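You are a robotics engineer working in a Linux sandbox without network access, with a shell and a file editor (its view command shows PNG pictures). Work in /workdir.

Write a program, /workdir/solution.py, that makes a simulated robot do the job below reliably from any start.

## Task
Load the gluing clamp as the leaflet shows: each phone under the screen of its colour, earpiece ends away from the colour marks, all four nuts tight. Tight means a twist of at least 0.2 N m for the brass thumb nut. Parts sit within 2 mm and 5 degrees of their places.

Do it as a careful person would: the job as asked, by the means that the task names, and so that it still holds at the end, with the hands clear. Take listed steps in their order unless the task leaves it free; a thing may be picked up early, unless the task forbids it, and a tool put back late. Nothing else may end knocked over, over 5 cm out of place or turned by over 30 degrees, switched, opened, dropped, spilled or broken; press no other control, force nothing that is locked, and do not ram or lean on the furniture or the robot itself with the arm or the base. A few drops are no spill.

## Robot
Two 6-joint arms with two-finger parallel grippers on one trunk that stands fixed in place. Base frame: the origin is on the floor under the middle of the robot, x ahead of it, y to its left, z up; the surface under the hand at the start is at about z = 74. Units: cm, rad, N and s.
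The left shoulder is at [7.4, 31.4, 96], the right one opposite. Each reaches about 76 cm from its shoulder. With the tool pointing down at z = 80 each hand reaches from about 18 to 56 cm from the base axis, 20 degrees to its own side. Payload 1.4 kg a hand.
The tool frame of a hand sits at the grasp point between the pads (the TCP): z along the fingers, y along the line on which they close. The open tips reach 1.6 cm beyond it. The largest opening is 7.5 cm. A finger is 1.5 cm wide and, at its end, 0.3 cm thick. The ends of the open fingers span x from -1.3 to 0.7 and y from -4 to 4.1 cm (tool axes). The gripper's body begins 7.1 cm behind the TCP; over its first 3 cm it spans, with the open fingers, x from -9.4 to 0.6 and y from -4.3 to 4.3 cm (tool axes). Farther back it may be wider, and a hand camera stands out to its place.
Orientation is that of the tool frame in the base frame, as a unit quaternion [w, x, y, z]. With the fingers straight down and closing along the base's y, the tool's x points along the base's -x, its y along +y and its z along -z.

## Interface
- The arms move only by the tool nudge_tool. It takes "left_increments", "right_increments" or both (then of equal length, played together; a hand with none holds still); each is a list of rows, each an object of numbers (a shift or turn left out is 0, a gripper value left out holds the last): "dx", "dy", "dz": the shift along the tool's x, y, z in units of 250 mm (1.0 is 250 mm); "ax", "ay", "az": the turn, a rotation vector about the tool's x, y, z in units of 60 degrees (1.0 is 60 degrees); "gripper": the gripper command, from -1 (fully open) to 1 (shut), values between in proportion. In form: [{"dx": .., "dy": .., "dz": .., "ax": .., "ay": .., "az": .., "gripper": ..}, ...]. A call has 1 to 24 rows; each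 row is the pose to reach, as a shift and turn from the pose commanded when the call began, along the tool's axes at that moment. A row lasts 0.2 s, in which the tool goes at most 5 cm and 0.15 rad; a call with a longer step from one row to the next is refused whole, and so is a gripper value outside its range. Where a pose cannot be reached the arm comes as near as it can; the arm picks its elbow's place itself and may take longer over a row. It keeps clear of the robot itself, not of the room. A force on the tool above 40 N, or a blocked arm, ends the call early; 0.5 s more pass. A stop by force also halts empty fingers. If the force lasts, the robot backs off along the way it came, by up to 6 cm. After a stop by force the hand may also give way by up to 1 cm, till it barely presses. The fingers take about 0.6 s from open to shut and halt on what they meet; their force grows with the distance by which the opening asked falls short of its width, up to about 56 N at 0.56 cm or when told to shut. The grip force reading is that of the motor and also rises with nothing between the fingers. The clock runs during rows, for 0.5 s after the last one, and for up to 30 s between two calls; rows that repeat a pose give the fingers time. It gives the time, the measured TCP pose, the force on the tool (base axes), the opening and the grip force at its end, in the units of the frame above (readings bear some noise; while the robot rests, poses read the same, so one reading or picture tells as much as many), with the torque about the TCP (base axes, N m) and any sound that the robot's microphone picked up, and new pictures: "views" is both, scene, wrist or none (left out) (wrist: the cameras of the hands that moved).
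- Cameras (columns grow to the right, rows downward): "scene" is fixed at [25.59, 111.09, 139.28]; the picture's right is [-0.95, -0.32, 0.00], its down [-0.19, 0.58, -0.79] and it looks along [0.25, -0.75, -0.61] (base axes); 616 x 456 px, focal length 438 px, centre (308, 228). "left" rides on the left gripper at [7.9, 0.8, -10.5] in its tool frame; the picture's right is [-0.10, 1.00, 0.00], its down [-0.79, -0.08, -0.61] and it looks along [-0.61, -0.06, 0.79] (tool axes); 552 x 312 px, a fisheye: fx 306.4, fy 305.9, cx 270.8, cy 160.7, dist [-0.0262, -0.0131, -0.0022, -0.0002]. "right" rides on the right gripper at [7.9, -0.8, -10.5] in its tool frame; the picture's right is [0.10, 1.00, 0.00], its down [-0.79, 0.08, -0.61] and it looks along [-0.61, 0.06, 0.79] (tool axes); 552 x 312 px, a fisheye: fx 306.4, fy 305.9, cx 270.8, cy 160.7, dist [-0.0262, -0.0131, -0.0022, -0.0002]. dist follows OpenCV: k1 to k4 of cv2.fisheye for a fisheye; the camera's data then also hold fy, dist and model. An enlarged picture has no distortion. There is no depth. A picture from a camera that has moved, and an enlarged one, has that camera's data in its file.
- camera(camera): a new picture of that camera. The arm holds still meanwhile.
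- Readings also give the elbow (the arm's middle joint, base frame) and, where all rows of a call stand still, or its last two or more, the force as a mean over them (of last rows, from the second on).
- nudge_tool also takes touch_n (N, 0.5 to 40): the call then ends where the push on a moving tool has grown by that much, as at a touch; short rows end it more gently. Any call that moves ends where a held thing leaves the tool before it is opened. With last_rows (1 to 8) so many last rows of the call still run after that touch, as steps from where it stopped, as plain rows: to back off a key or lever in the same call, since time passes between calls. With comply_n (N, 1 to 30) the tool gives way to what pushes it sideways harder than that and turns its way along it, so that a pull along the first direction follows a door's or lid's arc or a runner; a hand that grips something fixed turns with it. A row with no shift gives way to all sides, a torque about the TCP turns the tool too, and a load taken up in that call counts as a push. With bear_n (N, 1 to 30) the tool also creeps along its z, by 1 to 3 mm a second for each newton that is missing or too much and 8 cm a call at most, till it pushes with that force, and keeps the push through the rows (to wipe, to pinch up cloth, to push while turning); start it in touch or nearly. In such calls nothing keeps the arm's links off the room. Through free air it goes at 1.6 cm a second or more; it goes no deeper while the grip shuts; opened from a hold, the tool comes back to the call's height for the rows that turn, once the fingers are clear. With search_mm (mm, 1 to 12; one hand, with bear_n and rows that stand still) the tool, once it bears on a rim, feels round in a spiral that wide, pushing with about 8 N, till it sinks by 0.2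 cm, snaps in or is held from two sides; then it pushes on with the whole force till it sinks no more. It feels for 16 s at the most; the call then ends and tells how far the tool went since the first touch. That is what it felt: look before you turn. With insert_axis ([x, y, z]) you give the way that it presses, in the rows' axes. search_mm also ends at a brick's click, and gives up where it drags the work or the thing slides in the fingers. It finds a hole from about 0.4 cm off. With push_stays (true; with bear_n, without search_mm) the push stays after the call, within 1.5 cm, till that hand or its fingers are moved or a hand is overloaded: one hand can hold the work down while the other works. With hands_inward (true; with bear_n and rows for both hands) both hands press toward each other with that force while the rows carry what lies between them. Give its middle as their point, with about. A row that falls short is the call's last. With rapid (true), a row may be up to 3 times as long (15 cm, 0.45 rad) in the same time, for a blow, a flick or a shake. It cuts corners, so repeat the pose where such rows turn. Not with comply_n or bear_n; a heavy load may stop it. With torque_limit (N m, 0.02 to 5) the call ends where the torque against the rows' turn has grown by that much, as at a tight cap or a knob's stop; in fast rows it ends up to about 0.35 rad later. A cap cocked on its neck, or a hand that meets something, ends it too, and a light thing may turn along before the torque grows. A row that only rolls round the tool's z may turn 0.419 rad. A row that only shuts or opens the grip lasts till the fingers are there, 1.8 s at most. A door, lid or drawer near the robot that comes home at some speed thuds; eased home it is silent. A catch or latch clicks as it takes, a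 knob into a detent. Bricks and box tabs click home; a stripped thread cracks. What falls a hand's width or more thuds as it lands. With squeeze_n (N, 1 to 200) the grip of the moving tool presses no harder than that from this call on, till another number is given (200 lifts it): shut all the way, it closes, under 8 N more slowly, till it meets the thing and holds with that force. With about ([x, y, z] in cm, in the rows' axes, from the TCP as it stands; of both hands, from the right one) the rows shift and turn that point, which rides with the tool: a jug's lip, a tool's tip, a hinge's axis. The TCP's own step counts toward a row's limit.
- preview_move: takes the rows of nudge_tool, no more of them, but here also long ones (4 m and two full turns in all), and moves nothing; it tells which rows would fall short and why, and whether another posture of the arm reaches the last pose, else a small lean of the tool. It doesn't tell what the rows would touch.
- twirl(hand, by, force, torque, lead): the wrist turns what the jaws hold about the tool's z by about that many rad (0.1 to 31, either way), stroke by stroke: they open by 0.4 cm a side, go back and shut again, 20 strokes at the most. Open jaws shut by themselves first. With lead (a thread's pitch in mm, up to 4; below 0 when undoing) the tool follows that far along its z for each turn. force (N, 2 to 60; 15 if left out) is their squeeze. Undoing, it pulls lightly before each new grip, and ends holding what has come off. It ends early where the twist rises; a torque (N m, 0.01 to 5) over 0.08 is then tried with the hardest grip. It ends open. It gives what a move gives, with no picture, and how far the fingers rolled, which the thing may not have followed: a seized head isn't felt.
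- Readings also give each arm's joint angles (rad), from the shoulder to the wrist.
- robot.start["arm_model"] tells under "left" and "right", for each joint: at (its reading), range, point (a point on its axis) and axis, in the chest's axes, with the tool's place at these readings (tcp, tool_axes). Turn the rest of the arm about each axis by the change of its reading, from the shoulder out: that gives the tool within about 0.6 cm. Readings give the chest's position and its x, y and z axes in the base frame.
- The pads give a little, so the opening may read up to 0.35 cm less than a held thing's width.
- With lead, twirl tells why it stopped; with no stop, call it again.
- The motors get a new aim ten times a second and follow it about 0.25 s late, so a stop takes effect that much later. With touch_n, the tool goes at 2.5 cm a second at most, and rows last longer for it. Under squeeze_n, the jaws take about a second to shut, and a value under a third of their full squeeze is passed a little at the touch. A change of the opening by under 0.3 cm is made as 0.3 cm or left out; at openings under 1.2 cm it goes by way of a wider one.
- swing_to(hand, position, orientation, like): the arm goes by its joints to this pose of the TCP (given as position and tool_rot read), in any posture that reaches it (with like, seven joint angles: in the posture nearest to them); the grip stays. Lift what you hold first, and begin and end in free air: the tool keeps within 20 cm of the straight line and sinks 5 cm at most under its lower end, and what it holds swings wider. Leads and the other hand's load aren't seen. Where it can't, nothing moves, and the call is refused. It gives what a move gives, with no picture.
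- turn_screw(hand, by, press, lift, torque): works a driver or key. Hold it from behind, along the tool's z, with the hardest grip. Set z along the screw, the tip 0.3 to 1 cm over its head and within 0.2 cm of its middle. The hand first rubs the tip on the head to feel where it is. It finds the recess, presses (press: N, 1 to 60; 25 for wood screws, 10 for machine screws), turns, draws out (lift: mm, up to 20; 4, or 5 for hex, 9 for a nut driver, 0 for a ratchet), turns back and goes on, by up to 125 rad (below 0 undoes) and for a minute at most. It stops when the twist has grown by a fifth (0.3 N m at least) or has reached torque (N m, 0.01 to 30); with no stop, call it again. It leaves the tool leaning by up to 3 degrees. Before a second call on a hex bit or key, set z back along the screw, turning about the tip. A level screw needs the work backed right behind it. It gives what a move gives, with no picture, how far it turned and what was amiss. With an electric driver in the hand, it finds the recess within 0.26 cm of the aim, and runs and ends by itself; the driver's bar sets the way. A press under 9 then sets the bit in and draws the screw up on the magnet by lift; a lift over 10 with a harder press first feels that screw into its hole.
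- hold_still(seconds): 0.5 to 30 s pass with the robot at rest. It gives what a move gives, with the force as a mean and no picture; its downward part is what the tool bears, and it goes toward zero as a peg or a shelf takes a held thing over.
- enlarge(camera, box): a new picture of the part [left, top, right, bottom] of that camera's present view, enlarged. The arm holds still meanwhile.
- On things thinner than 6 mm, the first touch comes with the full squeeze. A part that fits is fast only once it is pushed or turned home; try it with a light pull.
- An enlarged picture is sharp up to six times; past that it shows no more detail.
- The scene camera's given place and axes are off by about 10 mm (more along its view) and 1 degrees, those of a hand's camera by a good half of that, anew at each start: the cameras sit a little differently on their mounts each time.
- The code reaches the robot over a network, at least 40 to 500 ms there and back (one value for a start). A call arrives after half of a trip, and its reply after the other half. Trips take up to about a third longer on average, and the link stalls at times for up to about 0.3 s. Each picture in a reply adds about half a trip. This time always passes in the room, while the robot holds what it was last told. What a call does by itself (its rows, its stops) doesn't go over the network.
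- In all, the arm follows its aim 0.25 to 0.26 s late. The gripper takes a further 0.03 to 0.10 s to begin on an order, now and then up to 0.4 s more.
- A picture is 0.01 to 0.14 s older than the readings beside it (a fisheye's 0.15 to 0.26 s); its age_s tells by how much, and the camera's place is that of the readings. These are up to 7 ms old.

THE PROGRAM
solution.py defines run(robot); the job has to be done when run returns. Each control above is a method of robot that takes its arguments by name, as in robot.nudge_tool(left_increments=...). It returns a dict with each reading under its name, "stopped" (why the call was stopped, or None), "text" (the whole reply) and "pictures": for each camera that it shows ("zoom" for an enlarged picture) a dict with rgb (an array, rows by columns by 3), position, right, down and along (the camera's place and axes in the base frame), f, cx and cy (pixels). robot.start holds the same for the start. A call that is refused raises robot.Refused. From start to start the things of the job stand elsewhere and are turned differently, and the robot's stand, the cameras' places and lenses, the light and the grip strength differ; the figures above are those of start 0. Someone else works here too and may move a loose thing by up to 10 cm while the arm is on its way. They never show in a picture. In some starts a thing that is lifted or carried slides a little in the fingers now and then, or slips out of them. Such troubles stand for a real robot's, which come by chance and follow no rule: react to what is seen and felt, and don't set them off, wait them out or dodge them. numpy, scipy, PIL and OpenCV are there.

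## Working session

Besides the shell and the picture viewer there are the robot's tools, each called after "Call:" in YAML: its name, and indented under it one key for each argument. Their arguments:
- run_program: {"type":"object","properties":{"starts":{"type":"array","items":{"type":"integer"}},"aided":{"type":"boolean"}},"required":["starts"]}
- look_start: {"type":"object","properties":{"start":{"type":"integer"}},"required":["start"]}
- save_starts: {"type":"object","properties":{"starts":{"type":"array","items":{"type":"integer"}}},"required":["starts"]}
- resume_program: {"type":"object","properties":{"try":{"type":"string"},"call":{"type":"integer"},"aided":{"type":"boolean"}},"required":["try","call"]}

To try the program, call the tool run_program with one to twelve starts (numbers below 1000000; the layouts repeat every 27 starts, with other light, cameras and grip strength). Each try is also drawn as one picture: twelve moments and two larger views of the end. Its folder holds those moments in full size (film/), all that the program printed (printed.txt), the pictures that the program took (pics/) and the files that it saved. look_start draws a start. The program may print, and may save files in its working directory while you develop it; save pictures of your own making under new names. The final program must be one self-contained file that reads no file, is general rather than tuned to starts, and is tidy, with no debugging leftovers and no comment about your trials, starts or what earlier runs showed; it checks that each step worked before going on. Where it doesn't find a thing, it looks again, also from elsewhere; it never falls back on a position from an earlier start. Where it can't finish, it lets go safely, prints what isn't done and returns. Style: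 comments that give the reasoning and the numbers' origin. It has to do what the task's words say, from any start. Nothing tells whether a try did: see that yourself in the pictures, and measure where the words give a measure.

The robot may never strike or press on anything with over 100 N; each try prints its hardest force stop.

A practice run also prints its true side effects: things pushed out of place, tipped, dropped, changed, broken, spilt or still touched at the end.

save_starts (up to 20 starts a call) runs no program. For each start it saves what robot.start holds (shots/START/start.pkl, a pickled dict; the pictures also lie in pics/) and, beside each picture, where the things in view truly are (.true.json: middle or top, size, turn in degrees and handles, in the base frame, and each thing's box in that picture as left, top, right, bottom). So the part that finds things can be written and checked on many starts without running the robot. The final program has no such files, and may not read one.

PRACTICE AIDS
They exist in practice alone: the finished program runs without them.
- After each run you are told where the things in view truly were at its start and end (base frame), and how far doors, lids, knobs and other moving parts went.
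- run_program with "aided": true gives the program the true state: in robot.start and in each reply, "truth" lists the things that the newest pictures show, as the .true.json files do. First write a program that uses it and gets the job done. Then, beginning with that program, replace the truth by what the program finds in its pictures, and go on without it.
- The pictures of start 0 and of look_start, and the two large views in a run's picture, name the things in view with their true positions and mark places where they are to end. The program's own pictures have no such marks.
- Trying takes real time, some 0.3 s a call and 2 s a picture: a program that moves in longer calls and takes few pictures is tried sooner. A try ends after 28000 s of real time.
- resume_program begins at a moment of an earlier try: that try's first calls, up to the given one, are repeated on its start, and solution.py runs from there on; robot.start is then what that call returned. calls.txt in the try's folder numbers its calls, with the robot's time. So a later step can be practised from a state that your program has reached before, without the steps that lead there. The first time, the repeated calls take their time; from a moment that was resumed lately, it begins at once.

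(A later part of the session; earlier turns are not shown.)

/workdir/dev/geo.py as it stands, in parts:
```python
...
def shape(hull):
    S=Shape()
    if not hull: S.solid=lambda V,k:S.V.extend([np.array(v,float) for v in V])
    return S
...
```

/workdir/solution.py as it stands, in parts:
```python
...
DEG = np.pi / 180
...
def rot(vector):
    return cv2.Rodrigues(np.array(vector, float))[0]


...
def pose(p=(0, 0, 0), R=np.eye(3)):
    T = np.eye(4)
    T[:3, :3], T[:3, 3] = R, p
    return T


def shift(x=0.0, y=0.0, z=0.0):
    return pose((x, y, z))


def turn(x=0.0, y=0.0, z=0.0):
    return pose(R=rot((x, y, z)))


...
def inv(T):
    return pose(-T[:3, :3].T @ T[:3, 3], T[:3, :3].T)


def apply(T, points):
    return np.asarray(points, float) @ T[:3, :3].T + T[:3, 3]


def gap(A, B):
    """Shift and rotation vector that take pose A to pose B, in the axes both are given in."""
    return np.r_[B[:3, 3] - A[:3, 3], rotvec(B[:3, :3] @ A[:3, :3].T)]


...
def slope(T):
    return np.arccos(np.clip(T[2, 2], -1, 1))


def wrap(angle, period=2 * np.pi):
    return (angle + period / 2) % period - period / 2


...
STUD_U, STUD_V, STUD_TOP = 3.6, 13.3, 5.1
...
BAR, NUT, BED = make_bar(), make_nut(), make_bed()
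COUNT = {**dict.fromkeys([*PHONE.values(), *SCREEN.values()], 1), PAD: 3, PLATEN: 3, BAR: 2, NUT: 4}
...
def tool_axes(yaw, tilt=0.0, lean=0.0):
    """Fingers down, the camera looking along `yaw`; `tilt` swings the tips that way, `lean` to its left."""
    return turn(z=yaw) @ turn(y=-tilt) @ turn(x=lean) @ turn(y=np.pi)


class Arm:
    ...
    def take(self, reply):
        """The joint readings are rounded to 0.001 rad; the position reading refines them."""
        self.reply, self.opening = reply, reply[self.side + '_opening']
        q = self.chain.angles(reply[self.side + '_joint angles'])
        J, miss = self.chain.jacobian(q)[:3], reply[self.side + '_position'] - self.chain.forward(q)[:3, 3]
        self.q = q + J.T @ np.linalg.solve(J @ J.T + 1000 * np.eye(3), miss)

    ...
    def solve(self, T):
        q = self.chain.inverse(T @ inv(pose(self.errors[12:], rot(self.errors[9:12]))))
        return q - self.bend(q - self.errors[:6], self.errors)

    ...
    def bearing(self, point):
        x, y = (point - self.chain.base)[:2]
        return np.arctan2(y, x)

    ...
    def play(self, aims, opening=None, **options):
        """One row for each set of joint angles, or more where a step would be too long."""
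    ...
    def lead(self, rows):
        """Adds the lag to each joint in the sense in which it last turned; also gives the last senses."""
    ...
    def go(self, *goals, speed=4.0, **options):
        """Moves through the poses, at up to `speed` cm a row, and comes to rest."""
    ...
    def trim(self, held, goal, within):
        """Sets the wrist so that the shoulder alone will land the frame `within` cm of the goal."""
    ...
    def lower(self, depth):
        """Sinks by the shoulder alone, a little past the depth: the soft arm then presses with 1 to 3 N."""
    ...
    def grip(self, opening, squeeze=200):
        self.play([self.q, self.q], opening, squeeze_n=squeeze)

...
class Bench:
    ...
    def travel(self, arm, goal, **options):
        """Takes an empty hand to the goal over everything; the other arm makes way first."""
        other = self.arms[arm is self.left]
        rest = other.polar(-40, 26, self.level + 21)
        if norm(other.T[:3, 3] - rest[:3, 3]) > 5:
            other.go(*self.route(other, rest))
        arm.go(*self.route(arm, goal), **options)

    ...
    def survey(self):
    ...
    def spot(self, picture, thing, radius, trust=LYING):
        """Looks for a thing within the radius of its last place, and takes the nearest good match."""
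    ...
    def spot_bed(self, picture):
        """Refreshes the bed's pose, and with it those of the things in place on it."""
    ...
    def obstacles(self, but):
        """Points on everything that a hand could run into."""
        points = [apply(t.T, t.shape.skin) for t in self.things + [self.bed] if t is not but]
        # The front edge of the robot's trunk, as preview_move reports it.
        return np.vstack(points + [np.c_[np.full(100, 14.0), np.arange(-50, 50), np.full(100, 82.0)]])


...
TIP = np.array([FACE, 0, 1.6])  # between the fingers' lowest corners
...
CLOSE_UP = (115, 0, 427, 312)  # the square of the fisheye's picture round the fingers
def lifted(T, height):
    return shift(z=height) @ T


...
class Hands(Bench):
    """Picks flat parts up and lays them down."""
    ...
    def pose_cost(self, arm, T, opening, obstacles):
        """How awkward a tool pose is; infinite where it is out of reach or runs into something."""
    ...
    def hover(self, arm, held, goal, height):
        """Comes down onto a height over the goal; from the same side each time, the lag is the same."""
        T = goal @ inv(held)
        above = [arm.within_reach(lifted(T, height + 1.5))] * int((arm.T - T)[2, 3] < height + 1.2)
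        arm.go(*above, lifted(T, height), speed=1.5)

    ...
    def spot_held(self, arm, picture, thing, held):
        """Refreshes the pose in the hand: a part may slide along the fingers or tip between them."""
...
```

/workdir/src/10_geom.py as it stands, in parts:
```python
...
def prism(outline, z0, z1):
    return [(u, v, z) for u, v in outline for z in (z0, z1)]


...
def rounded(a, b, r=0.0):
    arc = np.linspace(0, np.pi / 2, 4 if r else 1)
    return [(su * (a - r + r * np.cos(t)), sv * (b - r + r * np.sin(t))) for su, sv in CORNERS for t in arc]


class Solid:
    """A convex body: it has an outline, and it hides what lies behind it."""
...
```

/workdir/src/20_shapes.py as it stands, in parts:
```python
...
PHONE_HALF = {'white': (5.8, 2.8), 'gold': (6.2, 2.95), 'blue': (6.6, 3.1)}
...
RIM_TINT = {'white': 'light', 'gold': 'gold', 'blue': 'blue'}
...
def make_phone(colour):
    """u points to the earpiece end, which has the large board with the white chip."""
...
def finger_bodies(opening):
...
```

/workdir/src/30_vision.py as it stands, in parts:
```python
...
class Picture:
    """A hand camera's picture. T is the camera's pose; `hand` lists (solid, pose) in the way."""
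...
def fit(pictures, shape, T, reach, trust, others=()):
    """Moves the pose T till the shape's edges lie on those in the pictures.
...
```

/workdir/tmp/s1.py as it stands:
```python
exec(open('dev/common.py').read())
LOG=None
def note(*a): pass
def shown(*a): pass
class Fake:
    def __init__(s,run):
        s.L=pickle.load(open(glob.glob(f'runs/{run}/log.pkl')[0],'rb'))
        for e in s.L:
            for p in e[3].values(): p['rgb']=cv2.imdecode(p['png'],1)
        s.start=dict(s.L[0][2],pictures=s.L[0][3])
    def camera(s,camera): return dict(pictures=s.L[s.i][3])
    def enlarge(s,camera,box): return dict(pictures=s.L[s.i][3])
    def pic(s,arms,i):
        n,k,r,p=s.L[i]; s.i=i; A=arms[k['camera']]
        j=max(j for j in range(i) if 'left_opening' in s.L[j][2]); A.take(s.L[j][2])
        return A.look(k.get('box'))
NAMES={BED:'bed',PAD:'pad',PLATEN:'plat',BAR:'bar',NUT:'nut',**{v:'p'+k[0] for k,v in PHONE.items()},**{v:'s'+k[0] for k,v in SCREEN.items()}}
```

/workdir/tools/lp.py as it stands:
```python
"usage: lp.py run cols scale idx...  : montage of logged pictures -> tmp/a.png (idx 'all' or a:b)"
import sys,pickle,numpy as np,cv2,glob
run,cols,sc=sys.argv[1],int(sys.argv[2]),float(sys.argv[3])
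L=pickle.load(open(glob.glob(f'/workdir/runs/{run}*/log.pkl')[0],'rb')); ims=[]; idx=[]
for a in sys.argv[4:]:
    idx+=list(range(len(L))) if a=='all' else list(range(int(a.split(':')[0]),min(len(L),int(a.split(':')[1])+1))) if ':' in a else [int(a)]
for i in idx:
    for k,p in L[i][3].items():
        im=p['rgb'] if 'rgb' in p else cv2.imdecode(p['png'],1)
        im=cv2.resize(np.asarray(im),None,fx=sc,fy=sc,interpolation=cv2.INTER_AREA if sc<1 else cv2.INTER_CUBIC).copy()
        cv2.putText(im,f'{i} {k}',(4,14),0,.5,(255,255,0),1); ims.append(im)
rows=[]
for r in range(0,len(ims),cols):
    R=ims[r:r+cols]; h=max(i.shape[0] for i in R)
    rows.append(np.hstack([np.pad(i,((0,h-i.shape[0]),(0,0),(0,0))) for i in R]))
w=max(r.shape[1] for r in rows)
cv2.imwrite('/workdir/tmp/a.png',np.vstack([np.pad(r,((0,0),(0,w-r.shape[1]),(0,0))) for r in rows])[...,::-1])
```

```bash
cd /workdir; cat > dev/wrap.py <<'EOF'


# ---- dev wrapper
import pickle, time, base64, zlib, sys, traceback, io
np.set_printoptions(suppress=True, precision=2, linewidth=220, floatmode='fixed')
LOG = None
NOTES = sys.stdout
RESUME = globals().get('RESUME')
def note(*a):
    print('[%d %.0f]' % (LOG.n, LOG.t) if LOG else '', *[('%.2f' % x if isinstance(x, (float, np.floating)) else x) for x in a], file=NOTES, flush=True)
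class Log:
    def __init__(s, robot):
        s.r = robot; s.L = []; s.start = robot.start; s.Refused = robot.Refused; s.n = 0; s.t = 0; s.seen = []; s.base = 0
        s.add('start', {}, robot.start, 0)
    def add(s, n, k, r, dt):
        pics = {c: dict({a: b for a, b in p.items() if a != 'rgb'}, png=cv2.imencode('.jpg', np.asarray(p['rgb']), [1, 97, cv2.IMWRITE_JPEG_SAMPLING_FACTOR, 0x111111])[1]) for c, p in (r.get('pictures') or {}).items()}
        s.L.append((n, k, dict({a: b for a, b in r.items() if a not in ('pictures', 'text')}, real=dt), pics)); s.t = r.get('time_s', s.t)
    def __getattr__(s, n):
        if n.startswith('__'): raise AttributeError(n)
        f = getattr(s.r, n)
        def g(**k):
            t = time.time()
            try: r = f(**k)
            except s.Refused as e:
                note('REFUSED', n, e); s.n += 1; s.add(n, k, {}, 0); raise
            s.n += 1; s.add(n, k, r, time.time() - t); return r
        return g
    def save(s): pickle.dump(s.L, open('log.pkl', 'wb')); pickle.dump(s.seen, open('seen.pkl', 'wb'))
def shown(p, shape, seen): LOG.seen.append((p.n, shape.name, inv(p.T) @ seen.T, seen.share, inv(p.hand[0][1]) @ p.T, p.opening))
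def all_shapes(): return {s.name: s for s in globals().values() if isinstance(s, Shape)} | {s.name: s for s in COUNT}
class Pk(pickle.Pickler):
    def persistent_id(s, o):
        if isinstance(o, Shape): return ('shape', o.name)
        if isinstance(o, Log): return ('log', 0)
        if isinstance(o, type) and globals().get(o.__name__) is o and not o.__module__.startswith(('scipy', 'numpy')): return ('class', o.__name__)
        if isinstance(o, dict) and 'pictures' in o: return ('dict', {k: v for k, v in o.items() if k != 'pictures'})
class Unpk(pickle.Unpickler):
    def persistent_load(s, p): return all_shapes()[p[1]] if p[0] == 'shape' else LOG if p[0] == 'log' else globals()[p[1]] if p[0] == 'class' else p[1]
def ckpt(H, label=''):
    n = LOG.base + LOG.n
    with open('ck_%d.pkl' % n, 'wb') as f: Pk(f).dump((n, H.__dict__))
    note('CKPT', n, label)
def restore(cls):
    H = cls.__new__(cls); LOG.base, H.__dict__ = Unpk(io.BytesIO(zlib.decompress(base64.b64decode(RESUME)))).load(); return H
real_run = globals().get('run')
def run(robot):
    global LOG, NOTES
    NOTES = open('notes.txt', 'w')
    LOG = Log(robot); t = time.time(); c = time.process_time()
    try: (globals().get('experiment') or real_run)(LOG)
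    except Exception: traceback.print_exc(file=sys.stdout)
    finally:
        note('END real %.0f cpu %.0f' % (time.time() - t, time.process_time() - c)); LOG.save()
EOF
cat > tools/build.sh <<'EOF'
#!/bin/bash
# [CK=runs/x/ck_N.pkl] build.sh [experiment.py] : dev build;  build.sh final : final build
cd /workdir
if [ "$1" = final ]; then cat src/[0-9]*.py | grep -v '# dev$' > solution.py
else ( cat src/[0-9]*.py; [ -n "$CK" ] && python3 -c "import sys,zlib,base64;print('RESUME =',base64.b64encode(zlib.compress(open(sys.argv[1],'rb').read())))" $CK; cat dev/wrap.py "$@" ) > solution.py; fi
python3 -m py_compile solution.py && wc -l solution.py
EOF
cat > dev/x4.py <<'EOF'
def nut_hold(yaw, tilt, depth=1.4):
    return shift(z=-depth) @ turn(z=yaw) @ shift(-0.75 + 0.9 * tilt) @ tool_axes(0, tilt) @ shift(*-TIP)
def experiment(robot):
    if RESUME: H = restore(Hands)
    else:
        H = Hands(robot); H.survey(); ckpt(H)
    L = H.left; bx = H.bed.T[0, 3]
    (su, sv), tilt = ((-1, 1), 0) if bx < 49 else ((-1, -1), 15 * DEG) if bx < 54 else ((1, 1), 30 * DEG)
    plans = []
    for t in H.things:
        if t.shape is NUT and slope(t.T) < 0.15:
            t.T = shift(*t.T[:3, 3])
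            for yaw in np.arange(-120, 121, 15) * DEG:
                T = t.T @ nut_hold(yaw, tilt)
                plans.append((H.pose_cost(L, T, 4.5, H.obstacles(t)) + 0.2 * abs(yaw - L.bearing(t.T[:3, 3])), t, yaw))
    cost, nut, yaw = min(plans, key=lambda p: p[0]); note('PLAN', cost, nut.T[:3, 3], yaw / DEG, tilt / DEG)
    hold = nut_hold(yaw, tilt); back = inv(hold)
    H.travel(L, lifted(nut.T @ hold @ shift(1, 0, -1.5), 3), opening=4.5)
    note(H.spot(L.look(), nut, 2.5)); nut.T = shift(*nut.T[:3, 3])
    H.hover(L, back, nut.T, 1.2)
    note(H.spot(L.look(CLOSE_UP), nut, 1.5), nut.T[:3, 3], slope(nut.T) / DEG); nut.T = shift(*nut.T[:3, 3])
    L.trim(back, nut.T, 0.15); L.lower((L.T @ back - nut.T)[2, 3] - 0.3)
    H.spot(L.look(CLOSE_UP), nut, 1.0); note('before grip', gap(shift(*nut.T[:3, 3]) @ hold, L.T))
    L.grip(0, 20); note('gripped', L.opening)
    held = inv(L.T) @ nut.T; held[1, 3] = 0
    L.go(lifted(L.T, 3), speed=1.5)
    held = H.spot_held(L, L.look(CLOSE_UP), nut, held)
    axis = held[:3, 2]; held = pose(held[:3, 3], rot(np.cross(back[:3, 2], axis)) @ inv(nut_hold(0, tilt))[:3, :3]); note('held', held[:3, 3], np.cross(back[:3, 2], axis) / DEG)
    stud = lambda w, yaw: shift(*apply(H.bed.T, (su * STUD_U, sv * STUD_V, w))) @ turn(z=yaw)
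    mid = L.bearing(stud(0, 0)[:3, 3]); half = 60 * DEG if tilt < 0.4 else 40 * DEG
    goal = lambda: stud(STUD_TOP + 1.4, mid + half)
    L.go(lifted(L.T, 6), lifted(goal(), 2.5) @ inv(held))
    def look():
        nonlocal held
        p = L.look(CLOSE_UP); held = H.spot_held(L, p, nut, held); H.spot_bed(L.look())
        miss = gap(goal(), nut.T); note('miss', miss * [1, 1, 1, 57, 57, 57]); return miss
    look(); H.hover(L, held, goal(), 0.5)
    for _ in range(3):
        miss = look()
        if L.trim(held, goal(), 0.06) == 0: break
    L.lower(miss[2] + 0.2); look(); ckpt(H, 'on stud')
    def arc(w0, w1, y0, y1, back, **k):
        n = int(abs(y1 - y0) / 0.12) + 2
        rows = [L.solve(stud(w0 + (w1 - w0) * t, y0 + (y1 - y0) * t) @ back) for t in np.linspace(0, 1, n)]
        note('slack', min(map(L.slack, rows)))
        aims, _ = L.lead(rows); L.play(aims + aims[-1:] * 2, **k)
        note('arc', gap(stud(w1, y1) @ back, L.T) * [1, 1, 1, 57, 57, 57], L.reply['left_ft_force'], L.reply['left_moment'], L.opening)
    w = apply(inv(H.bed.T), nut.T[:3, 3])[2]; note('w', w)
    arc(w - 0.2, w - 0.3, mid + half, mid - half, inv(held)); look()
    for i in range(8):
        L.grip(4.2)
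        p = L.look(CLOSE_UP); H.spot_bed(p); ok = H.spot(p, nut, 1.0, (0.3, 0.3, 0.1, 0.03))
        P = inv(H.bed.T) @ nut.T; w = P[2, 3]; note('NUT', ok, 'w %.3f' % w, P[:2, 3] - (su * STUD_U, sv * STUD_V), slope(P) / DEG)
        arc(w, w, mid - half, mid + half, nut_hold(0, tilt, 1.0))
        L.grip(0, 15); note('gripped', L.opening)
        arc(w - 0.1, w - 0.15, mid + half, mid - half, nut_hold(0, tilt, 1.0))
    if tilt == 0:
        for i in range(2):
            r = robot.twirl(hand='left', by=12.0, lead=1.25, torque=0.3); note(r['text'][:600]); L.take(r)
            p = L.look(CLOSE_UP); H.spot_bed(p); ok = H.spot(p, nut, 1.0, (0.3, 0.3, 0.1, 0.03))
            P = inv(H.bed.T) @ nut.T; w = P[2, 3]; note('NUT', ok, 'w %.3f' % w, P[:2, 3] - (su * STUD_U, sv * STUD_V), slope(P) / DEG)
        L.aim = None
    L.grip(5); L.go(lifted(L.T, 4)); L.look(CLOSE_UP)
EOF
tools/build.sh dev/x4.py
```

```text
1333 solution.py
```

Call:
run_program:
  starts: [1,3,12]

```text
start 1: the program ran to its end; ended at 148 s after 46 calls; force stops 0; side effects: none; picture: runs/014_start1/film.png
truly, at the start (base frame, cm): gluing clamp bed middle [46.7, 15.0, 77.6], turned -90.0 degrees; open white phone middle [32.1, 45.0, 74.8], turned -90.0 degrees; white replacement screen middle [32.1, -6.0, 75.4], turned -90.0 degrees; orange foam pad middle [48.3, 60.5, 74.8], turned 34.0 degrees; black platen middle [48.3, -6.0, 74.8], turned -90.0 degrees; open gold phone middle [32.1, 36.0, 74.8], turned -90.0 degrees; gold replacement screen middle [32.1, -24.0, 75.4], turned -90.0 degrees; orange foam pad middle [53.1, 49.2, 74.8], turned -81.0 degrees; black platen middle [46.1, -17.8, 74.8], turned 104.0 degrees; open blue phone middle [31.4, 57.3,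 74.8], turned 46.0 degrees; blue replacement screen middle [32.1, -15.0, 75.4], turned -90.0 degrees; orange foam pad middle [47.9, 39.7, 74.8], turned -67.0 degrees; black platen middle [49.2, -30.6, 74.8], turned -120.0 degrees; red clamp bar middle [34.5, 15.0, 74.9], turned -90.0 degrees; red clamp bar middle [29.9, 15.0, 74.9], turned -90.0 degrees; brass thumb nut middle [22.2, 21.6, 74.7], turned -7.0 degrees
truly, at the end (base frame, cm): gluing clamp bed middle [46.7, 15.0, 77.6], turned -90.0 degrees; open white phone middle [32.1, 45.0, 74.8], turned -90.0 degrees; white replacement screen middle [32.1, -6.0, 75.4], turned -90.0 degrees; orange foam pad middle [48.3, 60.5, 74.8], turned 34.0 degrees; black platen middle [48.3, -6.0, 74.8], turned -90.0 degrees; open gold phone middle [32.1, 36.0, 74.8], turned -90.0 degrees; gold replacement screen middle [32.1, -24.0, 75.4], turned -90.0 degrees; orange foam pad middle [53.1, 49.2, 74.8], turned -81.0 degrees; black platen middle [46.1, -17.8, 74.8], turned 104.0 degrees; open blue phone middle [31.4, 57.3, 74.8], turned 46.0 degrees; blue replacement screen middle [32.1, -15.0, 75.4], turned -90.0 degrees; orange foam pad middle [47.9, 39.7, 74.8], turned -67.0 degrees; black platen middle [49.2, -30.6, 74.8], turned -120.0 degrees; red clamp bar middle [34.5, 15.0, 74.9], turned -90.0 degrees; red clamp bar middle [29.9, 15.0, 74.9], turned -90.0 degrees; brass thumb nut middle [22.2, 21.6, 74.7], turned -7.0 degrees
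Traceback (most recent call last):
  File "solution.py", line 1267, in run
    try: (globals().get('experiment') or real_run)(LOG)
         ~~~~~~~~~~~~~~~~~~~~~~~~~~~~~~~~~~~~~~~~~^^^^^
  File "solution.py", line 1288, in experiment
    H.travel(L, lifted(nut.T @ hold @ shift(1, 0, -1.5), 3), opening=4.5)
    ~~~~~~~~^^^^^^^^^^^^^^^^^^^^^^^^^^^^^^^^^^^^^^^^^^^^^^^^^^^^^^^^^^^^^
  File "solution.py", line 892, in travel
    arm.go(*self.route(arm, goal), **options)
    ~~~~~~^^^^^^^^^^^^^^^^^^^^^^^^^^^^^^^^^^^
  File "solution.py", line 772, in go
    self.play(aims + aims[-1:] * 2, **options)
    ~~~~~~~~~^^^^^^^^^^^^^^^^^^^^^^^^^^^^^^^^^
  File "solution.py", line 738, in play
    raise Trouble(f'the {self.side} arm stopped: {fault}')
<run_path>.Trouble: the left arm stopped: ["row 12 (row 12: the arm would meet the robot's body; short by 1.9 cm and 0.017 rad)"]

start 3: the program ran to its end; ended at 298 s after 130 calls; force stops 0; side effects: none; picture: runs/014_start3/film.png
truly, at the start (base frame, cm): gluing clamp bed middle [51.7, 20.0, 77.6], turned -90.0 degrees; open white phone middle [37.1, 50.0, 74.8], turned -90.0 degrees; white replacement screen middle [37.1, -1.0, 75.4], turned -90.0 degrees; orange foam pad middle [53.3, 61.9, 74.8], turned 111.0 degrees; black platen middle [47.5, -11.8, 74.8], turned -158.0 degrees; open gold phone middle [37.1, 41.0, 74.8], turned -90.0 degrees; gold replacement screen middle [37.1, -19.0, 75.4], turned -90.0 degrees; orange foam pad middle [53.3, 50.0, 74.8], turned -90.0 degrees; black platen middle [60.0, -12.2, 74.8], turned -156.0 degrees; open blue phone middle [31.1, 65.5, 74.8], turned -50.0 degrees; blue replacement screen middle [37.1, -10.0, 75.4], turned -90.0 degrees; orange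 foam pad middle [53.3, 41.0, 74.8], turned -90.0 degrees; black platen middle [53.4, -26.1, 74.7], turned 179.0 degrees; red clamp bar middle [39.5, 20.0, 74.9], turned -90.0 degrees; red clamp bar middle [34.9, 20.0, 74.9], turned -90.0 degrees; brass thumb nut middle [27.0, 28.5, 75.0], turned 84.0 degrees
truly, at the end (base frame, cm): gluing clamp bed middle [51.7, 20.0, 77.6], turned -90.0 degrees; white replacement screen middle [37.1, -1.0, 75.4], turned -90.0 degrees; black platen middle [47.5, -11.8, 74.8], turned -158.0 degrees; open gold phone middle [37.1, 41.0, 74.8], turned -90.0 degrees; gold replacement screen middle [37.1, -19.0, 75.4], turned -90.0 degrees; black platen middle [60.0, -12.2, 74.8], turned -156.0 degrees; open blue phone middle [31.1, 65.5, 74.8], turned -50.0 degrees; blue replacement screen middle [37.1, -10.0, 75.4], turned -90.0 degrees; orange foam pad middle [53.3, 41.0, 74.8], turned -90.0 degrees; black platen middle [53.4, -26.1, 74.7], turned 179.0 degrees; red clamp bar middle [39.5, 20.0, 74.9], turned -90.0 degrees; red clamp bar middle [34.9, 20.0, 74.9], turned -90.0 degrees; brass thumb nut middle [27.0, 28.5, 75.0], turned 84.0 degrees; brass thumb nut middle [27.2, 38.6, 74.9], turned 39.0 degrees; brass thumb nut middle [48.1, 6.7, 80.4], turned -64.0 degrees; gluing lesson board middle [44.5, 20.0, 74.6], turned -90.0 degrees

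start 12: the program ran to its end; ended at 151 s after 55 calls; force stops 0; side effects: cure nut0 is still touched; picture: runs/014_start12/film.png
truly, at the start (base frame, cm): gluing clamp bed middle [61.7, 15.0, 77.6], turned -90.0 degrees; open white phone middle [47.1, 45.0, 74.8], turned -90.0 degrees; white replacement screen middle [47.1, -6.0, 75.4], turned -90.0 degrees; orange foam pad middle [65.8, 59.9, 74.8], turned -131.0 degrees; black platen middle [63.3, -6.0, 74.8], turned -90.0 degrees; open gold phone middle [47.1, 36.0, 74.8], turned -90.0 degrees; gold replacement screen middle [47.1, -24.0, 75.4], turned -90.0 degrees; orange foam pad middle [63.3, 45.0, 74.8], turned -90.0 degrees; black platen middle [66.1, -14.4, 74.8], turned 94.0 degrees; open blue phone middle [47.1, 58.2, 74.8], turned 4.0 degrees; blue replacement screen middle [47.1, -15.0, 75.4], turned -90.0 degrees; orange foam pad middle [63.3, 36.0, 74.8], turned -90.0 degrees; black platen middle [54.4, -31.9, 74.7], turned -75.0 degrees; red clamp bar middle [49.5, 15.0, 74.9], turned -90.0 degrees; red clamp bar middle [44.9, 15.0, 74.9], turned -90.0 degrees; brass thumb nut middle [38.2, 28.2, 75.1], turned -99.0 degrees
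truly, at the end (base frame, cm): gluing clamp bed middle [61.7, 15.0, 77.6], turned -90.0 degrees; open white phone middle [47.1, 45.0, 74.8], turned -90.0 degrees; white replacement screen middle [47.1, -6.0, 75.4], turned -90.0 degrees; orange foam pad middle [65.8, 59.9, 74.8], turned -131.0 degrees; black platen middle [63.3, -6.0, 74.8], turned -90.0 degrees; open gold phone middle [47.1, 36.0, 74.8], turned -90.0 degrees; gold replacement screen middle [47.1, -24.0, 75.4], turned -90.0 degrees; orange foam pad middle [63.3, 45.0, 74.8], turned -90.0 degrees; black platen middle [66.1, -14.4, 74.8], turned 94.0 degrees; open blue phone middle [47.1, 58.2, 74.8], turned 4.0 degrees; blue replacement screen middle [47.1, -15.0, 75.4], turned -90.0 degrees; orange foam pad middle [63.3, 36.0, 74.8], turned -90.0 degrees; black platen middle [54.4, -31.9, 74.7], turned -75.0 degrees; red clamp bar middle [49.5, 15.0, 74.9], turned -90.0 degrees; red clamp bar middle [44.9, 15.0, 74.9], turned -90.0 degrees; brass thumb nut middle [38.0, 28.3, 78.1], turned -100.0 degrees
Traceback (most recent call last):
  File "solution.py", line 1267, in run
    try: (globals().get('experiment') or real_run)(LOG)
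         ~~~~~~~~~~~~~~~~~~~~~~~~~~~~~~~~~~~~~~~~~^^^^^
  File "solution.py", line 1302, in experiment
    L.go(lifted(L.T, 6), lifted(goal(), 2.5) @ inv(held))
    ~~~~^^^^^^^^^^^^^^^^^^^^^^^^^^^^^^^^^^^^^^^^^^^^^^^^^
  File "solution.py", line 768, in go
    raise Trouble(f'the {self.side} arm does not reach {goal[:3, 3].round(1)}')
<run_path>.Trouble: the left arm does not reach [63.90 28.60 84.40]
```

```bash
cd /workdir; sed -n '/CKPT/,$p' runs/014_start3/notes.txt | grep -v "pulse\|spot?" | cut -c1-200; sed -n '/CKPT/,$p' runs/014_start12/notes.txt | grep -v "pulse\|spot?" | cut -c1-200;  sed -n '/CKPT/,$p' runs/014_start1/notes.txt | grep -v "pulse\|spot?" | cut -c1-200
```

```text
[45 108] CKPT 45 
[45 108] PLAN 0.00 [30.69  6.01 75.64] -45.00 15.00
[46 144] go left [0.81 0.38 2.13 0.37 1.58 0.03] by [  0.00   6.68   5.13 -11.79   0.00   0.00] miss [ 0.08  0.16  0.07  0.14 -0.07 -0.07] [-0.15  0.07 -0.11]
[47 144] True
[48 147] go left [0.81 0.50 2.08 0.30 1.58 0.03] by [-0.15  6.58 -2.14 -4.89  0.03  0.03] miss [-0.16  0.19 -0.13  0.38 -0.07  0.20] [-0.05  0.13 -0.07]
[49 147] True [30.90  6.13 75.94] 0.65
[52 152] lower 0.77 2.89 [-0.38  0.34 -0.85  0.02  0.02 -0.00] [-0.1, 0.3, 1.1]
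[53 152] before grip [ 0.12 -0.14  0.19  0.01  0.01  0.00]
[54 153] gripped 3.31
[55 155] go left [0.81 0.44 2.05 0.39 1.59 0.04] by [-0.00 -4.60 -1.65  6.25  0.00 -0.00] miss [-0.02 -0.06  0.24  0.03  0.01 -0.12] [-0.10  0.13 -0.05]
[56 155]   held 0.82 0.97 54 [ 0.06 -0.05 -0.08 -0.00 -0.01  0.00] [0.07 0.07 0.09]
[56 155] held [-0.39  0.01  0.63] [ 0.49 -1.22 -0.13]
[57 161] go left [0.51 0.88 1.05 1.09 1.79 1.08] by [-17.37  32.14 -51.63  26.90  11.54  59.91] miss [-0.04 -0.38  0.78 -0.36 -0.33 -0.27] [-0.18  0.03 -0.03]
[58 161]   held 0.97 0.92 65 [ 0.03  0.02 -0.03 -0.01 -0.01 -0.00] [0.07 0.04 0.07]
[59 161]   bed 0.86 632 [-0.10  0.05  0.11  0.00  0.00  0.00] [0.01 0.02 0.02]
[59 161] miss [-0.12  0.04  2.30 -1.00 -0.22 -0.35]
[60 163] go left [0.51 0.91 1.07 1.06 1.80 1.08] by [ 0.26  2.06  0.35 -1.65  0.85  0.53] miss [ 0.14 -0.05  0.12 -0.09 -0.17 -0.11] [-0.09 -0.14 -0.01]
[61 163]   held 1.00 0.92 66 [ 0.01  0.01 -0.01  0.00  0.01  0.00] [0.07 0.04 0.07]
[62 163]   bed 0.83 592 [-0.04 -0.31 -0.00 -0.00 -0.00 -0.01] [0.01 0.02 0.02]
[62 163] miss [ 0.02  0.18  0.48  0.09  0.60 -0.31]
[66 168]   held 0.98 0.92 65 [ 0.00  0.00 -0.00  0.00  0.00  0.00] [0.07 0.04 0.07]
[67 168]   bed 0.83 585 [ 0.02  0.06  0.08 -0.00  0.00  0.00] [0.01 0.02 0.02]
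[67 168] miss [ 0.02 -0.13  0.41 -0.97  0.77  0.11]
[72 173]   held 1.00 0.92 66 [-0.00 -0.00 -0.00  0.00 -0.00 -0.00] [0.07 0.04 0.07]
[73 173]   bed 0.83 586 [-0.01 -0.07 -0.02  0.00 -0.00 -0.00] [0.01 0.02 0.02]
[73 173] miss [ 0.07 -0.01  0.42 -0.45  0.45  0.00]
[82 186] lower 0.62 2.42 [-0.18  0.07 -0.59  0.00  0.01 -0.00] [-0.8, -0.3, 2.1]
[83 186]   held 1.00 0.92 66 [ 0.00 -0.00  0.00  0.00  0.00 -0.00] [0.07 0.04 0.07]
[84 186]   bed 0.83 569 [-0.00  0.16 -0.06  0.00  0.00  0.00] [0.01 0.02 0.02]
[84 186] miss [-0.12 -0.13 -0.18 -0.51  1.45  0.03]
[84 186] CKPT 84 on stud
[84 186] w 6.32
[84 186] slack 0.50
[85 192] arc [-0.03 -0.12  0.00  0.01 -0.02 -0.17] [-5.4, 3.2, -0.9] [0.03, -0.07, 0.05] 2.51
[86 192]   held 0.96 0.92 64 [ 0.00  0.06  0.06 -0.01  0.01 -0.00] [0.02 0.08 0.08]
[87 192]   bed 0.91 226 [ 0.04 -0.24 -0.07 -0.00  0.00 -0.00] [0.05 0.02 0.08]
[87 192] miss [  -0.03    0.01   -0.40   -0.82   -0.25 -119.73]
[89 194]   bed 0.91 268 [ 0.06  0.00  0.06  0.00  0.00 -0.00] [0.03 0.01 0.05]
[89 194] NUT True w 5.678 [-0.01  0.06] 0.38
[89 194] slack 0.53
[90 199] arc [-0.02  0.00  0.09 -0.21 -0.25 -0.08] [-4.5, 2.9, 0.5] [-0.06, -0.05, -0.04] 4.21
[91 200] gripped 2.99
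[91 200] slack 0.54
[92 205] arc [0.05 0.28 0.16 0.56 0.08 0.30] [-4.4, 2.7, -1.0] [0.01, -0.03, 0.11] 2.48
[94 206]   bed 0.92 279 [0.06 0.17 0.04 0.00 0.00 0.00] [0.03 0.01 0.05]
[94 206] NUT True w 5.650 [-0.02  0.09] 0.18
[94 206] slack 0.53
[95 212] arc [-0.04  0.05  0.07 -0.12 -0.32 -0.14] [-4.1, 3.2, 0.1] [-0.06, -0.01, -0.04] 4.19
[96 213] gripped 2.99
[96 213] slack 0.54
[97 218] arc [-0.00  0.01  0.22 -0.05  0.14  0.33] [-5.1, 2.3, -0.5] [-0.01, -0.06, 0.05] 2.35
[99 219]   bed 0.94 280 [-0.01  0.01 -0.04 -0.00 -0.00  0.00] [0.03 0.01 0.05]
[99 219] NUT True w 5.590 [-0.01  0.07] 0.22
[99 219] slack 0.54
[100 225] arc [-0.01 -0.03  0.14 -0.27 -0.20 -0.04] [-3.2, 3.6, 1.2] [-0.02, -0.01, -0.05] 4.14
[101 226] gripped 2.94
[101 226] slack 0.54
[102 231] arc [-0.01 -0.02  0.27 -0.15 -0.04  0.30] [-5.5, 2.9, 1.3] [0.04, -0.04, 0.05] 2.53
[104 232]   bed 0.94 278 [ 0.01  0.01  0.02  0.00  0.00 -0.00] [0.03 0.01 0.05]
[104 232] NUT True w 5.554 [-0.01  0.07] 0.15
[104 232] slack 0.54
[105 237] arc [ 0.02  0.00  0.20 -0.01 -0.09 -0.01] [-4.3, 2.2, 0.1] [-0.07, 0.0, -0.05] 4.23
[106 238] gripped 3.04
[106 238] slack 0.54
[107 244] arc [-0.02 -0.04  0.21 -0.21  0.04  0.14] [-3.0, 1.1, 2.5] [0.03, -0.06, 0.06] 2.46
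[109 245]   bed 0.93 274 [-0.01 -0.03  0.00  0.00  0.00 -0.00] [0.03 0.01 0.05]
[109 245] NUT True w 5.533 [-0.01  0.10] 0.17
[109 245] slack 0.54
[110 250] arc [ 0.03 -0.04  0.18 -0.26 -0.23 -0.28] [-3.8, 2.7, 0.5] [-0.06, -0.01, -0.08] 4.16
[111 251] gripped 2.97
[111 251] slack 0.54
[112 256] arc [ 0.01 -0.05  0.26 -0.11  0.00  0.25] [-4.9, 2.6, 0.7] [0.0, -0.05, 0.09] 2.35
[114 257]   bed 0.94 280 [ 0.01  0.02 -0.01 -0.00 -0.00  0.00] [0.03 0.01 0.05]
[114 257] NUT True w 5.461 [-0.01  0.06] 0.18
[114 257] slack 0.54
[115 263] arc [ 0.05 -0.04  0.11 -0.20 -0.40  0.07] [-3.8, 3.4, -0.2] [-0.04, -0.01, -0.08] 4.14
[116 264] gripped 2.94
[116 264] slack 0.54
[117 269] arc [-0.02 -0.07  0.24 -0.07  0.14  0.47] [-5.3, 1.5, 0.7] [0.04, -0.1, 0.08] 2.53
[119 270]   bed 0.93 273 [ 0.01 -0.01 -0.02  0.00  0.00  0.00] [0.03 0.01 0.05]
[119 270] NUT True w 5.442 [-0.01  0.10] 0.25
[119 270] slack 0.54
[120 276] arc [ 0.06 -0.04  0.14 -0.22 -0.15 -0.13] [-4.3, 2.5, 0.4] [-0.07, -0.03, -0.04] 4.23
[121 277] gripped 3.15
[121 277] slack 0.54
[122 282] arc [-0.03 -0.03  0.22 -0.19  0.11  0.25] [-4.0, 1.8, 1.1] [0.05, -0.06, 0.06] 2.48
[124 283]   bed 0.94 274 [-0.01  0.01  0.01 -0.00 -0.00 -0.00] [0.03 0.01 0.05]
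[124 283] NUT True w 5.359 [-0.01  0.05] 0.18
[124 283] slack 0.54
[125 288] arc [-0.05 -0.02  0.19 -0.22 -0.13 -0.17] [-3.3, 3.4, 1.0] [-0.06, 0.02, -0.03] 4.19
[126 289] gripped 2.99
[126 289] slack 0.55
[127 294] arc [-0.03  0.02  0.26  0.08  0.13  0.14] [-4.6, 1.7, 0.6] [0.03, -0.06, 0.07] 2.37
[129 297] go left [ 0.51  0.84  1.09  1.07  1.36 -0.99] by [ 0.00 -2.18 -5.33  7.50  0.00 -0.00] miss [ 0.07  0.09  0.01  0.11  0.05 -0.00] [-0.08 -0.01 -0.07]
[130 297] END real 356 cpu 78
[44 106] CKPT 44 
[44 106] PLAN 0.01 [37.48 28.80 75.66] 0.00 30.00
[45 140] go left [ 0.07  0.12  2.57 -0.10  1.61  0.03] by [  0.00  10.69   5.94 -16.65   0.00   0.00] miss [-0.17  0.20  0.80 -0.25  0.26 -0.25] [-0.54  0.21 -0.38]
[46 140] True
[47 143] go left [ 0.07  0.29  2.52 -0.21  1.61  0.03] by [ 0.20  9.32 -4.17 -5.88 -0.27  0.29] miss [ 0.01  0.21 -0.21  0.63 -0.23 -0.14] [-0.17 -0.06 -0.12]
[48 143] True [37.60 28.59 75.85] 0.37
[51 147] lower 0.89 3.23 [-0.76  0.03 -1.13  0.00  0.04 -0.00] [-1.0, -0.1, 3.0]
[52 147] before grip [ 0.01  0.03  0.05 -0.00  0.02 -0.00]
[53 149] gripped 2.91
[54 151] go left [ 0.07  0.21  2.49 -0.08  1.61  0.03] by [ 0.00 -6.92 -1.61  8.54  0.00  0.00] miss [-0.13 -0.46  0.49 -0.26 -0.11 -0.00] [-0.12  0.05  0.07]
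[55 151]   held 0.81 0.82 46 [ 0.01 -0.00  0.11  0.01  0.00 -0.00] [0.16 0.02 0.07]
[55 151] held [-0.57 -0.00  0.49] [-0.53 -1.45  0.30]
[55 151] END real 217 cpu 77
[45 115] CKPT 45 
[45 115] PLAN 0.02 [24.92 28.01 75.60] 0.00 0.00
[46 148] END real 204 cpu 76
```

```bash
cd /workdir; python3 tools/ov.py 014_start3 3 0.7 56 61 62 83 89 124
```

```text
(no output)
```

View /workdir/tmp/a.png

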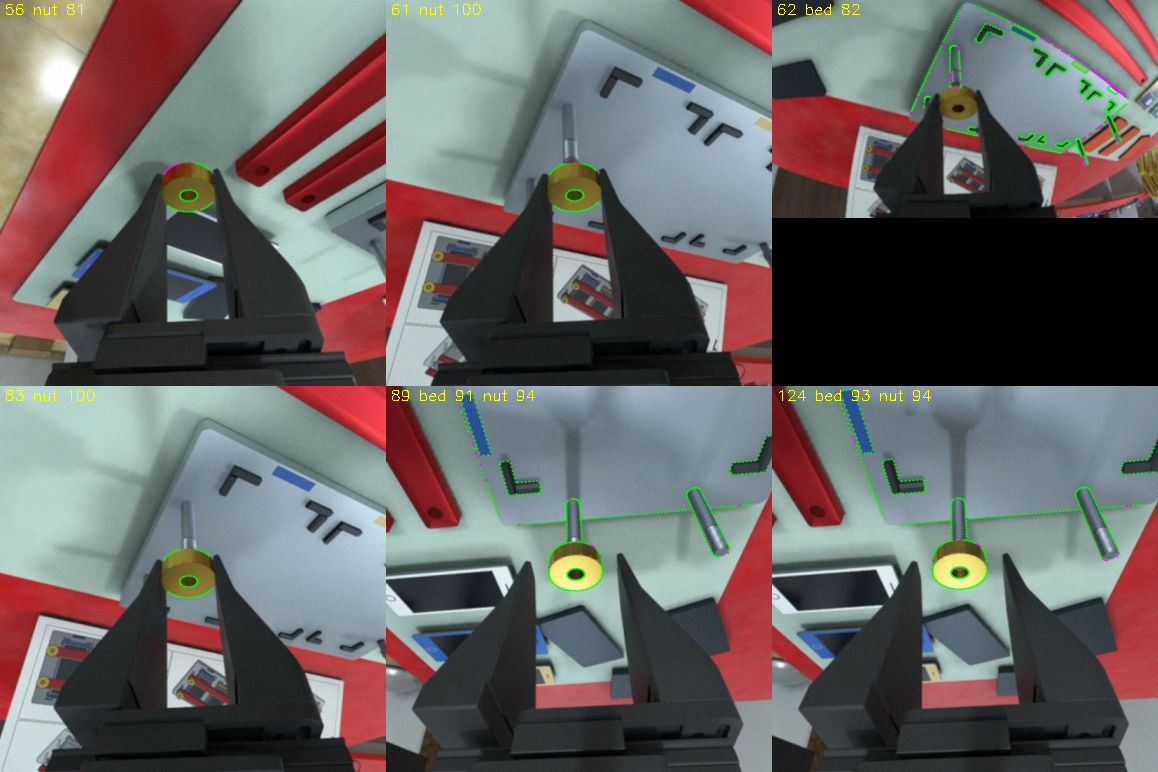

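```bash
cd /workdir; cat > tmp/t1.py <<'EOF'
exec(open('tmp/s1.py').read())
R=Fake('014_start1'); n,k,r,p=R.L[-1]; print(n,len(k['left_increments']),{a:b for a,b in r.items() if 'left' in a or 'reach' in a})
# phone thickness check
R=Fake('013_start0'); S=pickle.load(open('runs/013_start0/seen.pkl','rb'))
import copy
def phone(colour,t,lipz):
    sh=make_phone(colour); a,b=PHONE_HALF[colour]
    sh.solids[0]=Solid(prism(rounded(a,b),-t,0),RIM_TINT[colour],0.25); return sh
for s in S:
    if 'phone' in s[1] and 'zoom' in R.L[s[0]][3] and s[0] in (49,55,58,93,99,105,108,126):
        pic=Picture(R.L[s[0]][3]['zoom']); pic.hand=[(b,inv(s[4])) for b in finger_bodies(s[5])]
        print(s[0],s[1],[ (t,round(fit([pic],phone(s[1].split()[0],t,0),s[2],.1,(1,1,.1,.1)).share,2)) for t in (.5,.55,.6,.65,.7,.75,.8)])
print(sorted({(s[0],s[1]) for s in S if 'bed' not in s[1]}))
EOF
python3 tmp/t1.py; python3 tools/lp.py 013 3 0.7 55 93 128 138 217 230
```

```text
nudge_tool 16 {'left_position': [22.08, 28.49, 85.44], 'left_tool_rot': [-0.035, -0.033, 0.999, -0.002], 'left_ft_force': [4.4, -1.4, 1.1], 'left_moment': [0.16, 0.57, 0.08], 'left_opening': 4.5, 'left_grip_force': 0.0, 'left_joint angles': [0.051, -0.049, 0.0, 2.414, 0.846, 1.562, 0.117], 'left_elbow': [6.69, 30.0, 122.4], 'left hand out of reach, approached as far as the arm can': "row 12 (row 12: the arm would meet the robot's body; short by 1.9 cm and 0.017 rad)", "left joints allow a turn about the tool's z of": [0.0, -2.094]}
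49 gold phone [(0.5, np.float64(0.9)), (0.55, np.float64(0.9)), (0.6, np.float64(0.92)), (0.65, np.float64(0.9)), (0.7, np.float64(0.93)), (0.75, np.float64(0.93)), (0.8, np.float64(0.92))]
55 gold phone [(0.5, np.float64(0.89)), (0.55, np.float64(0.88)), (0.6, np.float64(0.89)), (0.65, np.float64(0.89)), (0.7, np.float64(0.92)), (0.75, np.float64(0.92)), (0.8, np.float64(0.89))]
58 gold phone [(0.5, np.float64(0.88)), (0.55, np.float64(0.88)), (0.6, np.float64(0.89)), (0.65, np.float64(0.88)), (0.7, np.float64(0.89)), (0.75, np.float64(0.91)), (0.8, np.float64(0.91))]
93 gold phone [(0.5, np.float64(0.91)), (0.55, np.float64(0.91)), (0.6, np.float64(0.92)), (0.65, np.float64(0.91)), (0.7, np.float64(0.92)), (0.75, np.float64(0.92)), (0.8, np.float64(0.92))]
99 blue phone [(0.5, np.float64(0.84)), (0.55, np.float64(0.84)), (0.6, np.float64(0.86)), (0.65, np.float64(0.87)), (0.7, np.float64(0.87)), (0.75, np.float64(0.84)), (0.8, np.float64(0.85))]
105 blue phone [(0.5, np.float64(0.81)), (0.55, np.float64(0.81)), (0.6, np.float64(0.82)), (0.65, np.float64(0.84)), (0.7, np.float64(0.82)), (0.75, np.float64(0.8)), (0.8, np.float64(0.82))]
108 blue phone [(0.5, np.float64(0.78)), (0.55, np.float64(0.78)), (0.6, np.float64(0.81)), (0.65, np.float64(0.81)), (0.7, np.float64(0.8)), (0.75, np.float64(0.78)), (0.8, np.float64(0.78))]
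126 blue phone [(0.5, np.float64(0.8)), (0.55, np.float64(0.8)), (0.6, np.float64(0.8)), (0.65, np.float64(0.8)), (0.7, np.float64(0.79)), (0.75, np.float64(0.79)), (0.8, np.float64(0.79))]
[(47, 'gold phone'), (49, 'gold phone'), (55, 'gold phone'), (58, 'gold phone'), (60, 'gold phone'), (62, 'gold phone'), (73, 'gold phone'), (76, 'gold phone'), (84, 'gold phone'), (90, 'gold phone'), (93, 'gold phone'), (97, 'blue phone'), (99, 'blue phone'), (105, 'blue phone'), (108, 'blue phone'), (111, 'blue phone'), (113, 'blue phone'), (118, 'blue phone'), (121, 'blue phone'), (123, 'blue phone'), (126, 'blue phone'), (129, 'blue screen'), (131, 'blue screen'), (135, 'blue screen'), (138, 'blue screen'), (140, 'blue screen'), (142, 'blue screen'), (153, 'blue screen'), (155, 'blue screen'), (158, 'blue screen'), (161, 'pad'), (163, 'pad'), (168, 'pad'), (171, 'pad'), (174, 'pad'), (176, 'pad'), (182, 'pad'), (185, 'pad'), (187, 'pad'), (190, 'pad'), (193, 'platen'), (195, 'platen'), (200, 'platen'), (203, 'platen'), (206, 'platen'), (208, 'platen'), (210, 'platen'), (217, 'platen'), (226, 'platen'), (230, 'platen'), (233, 'platen')]
```

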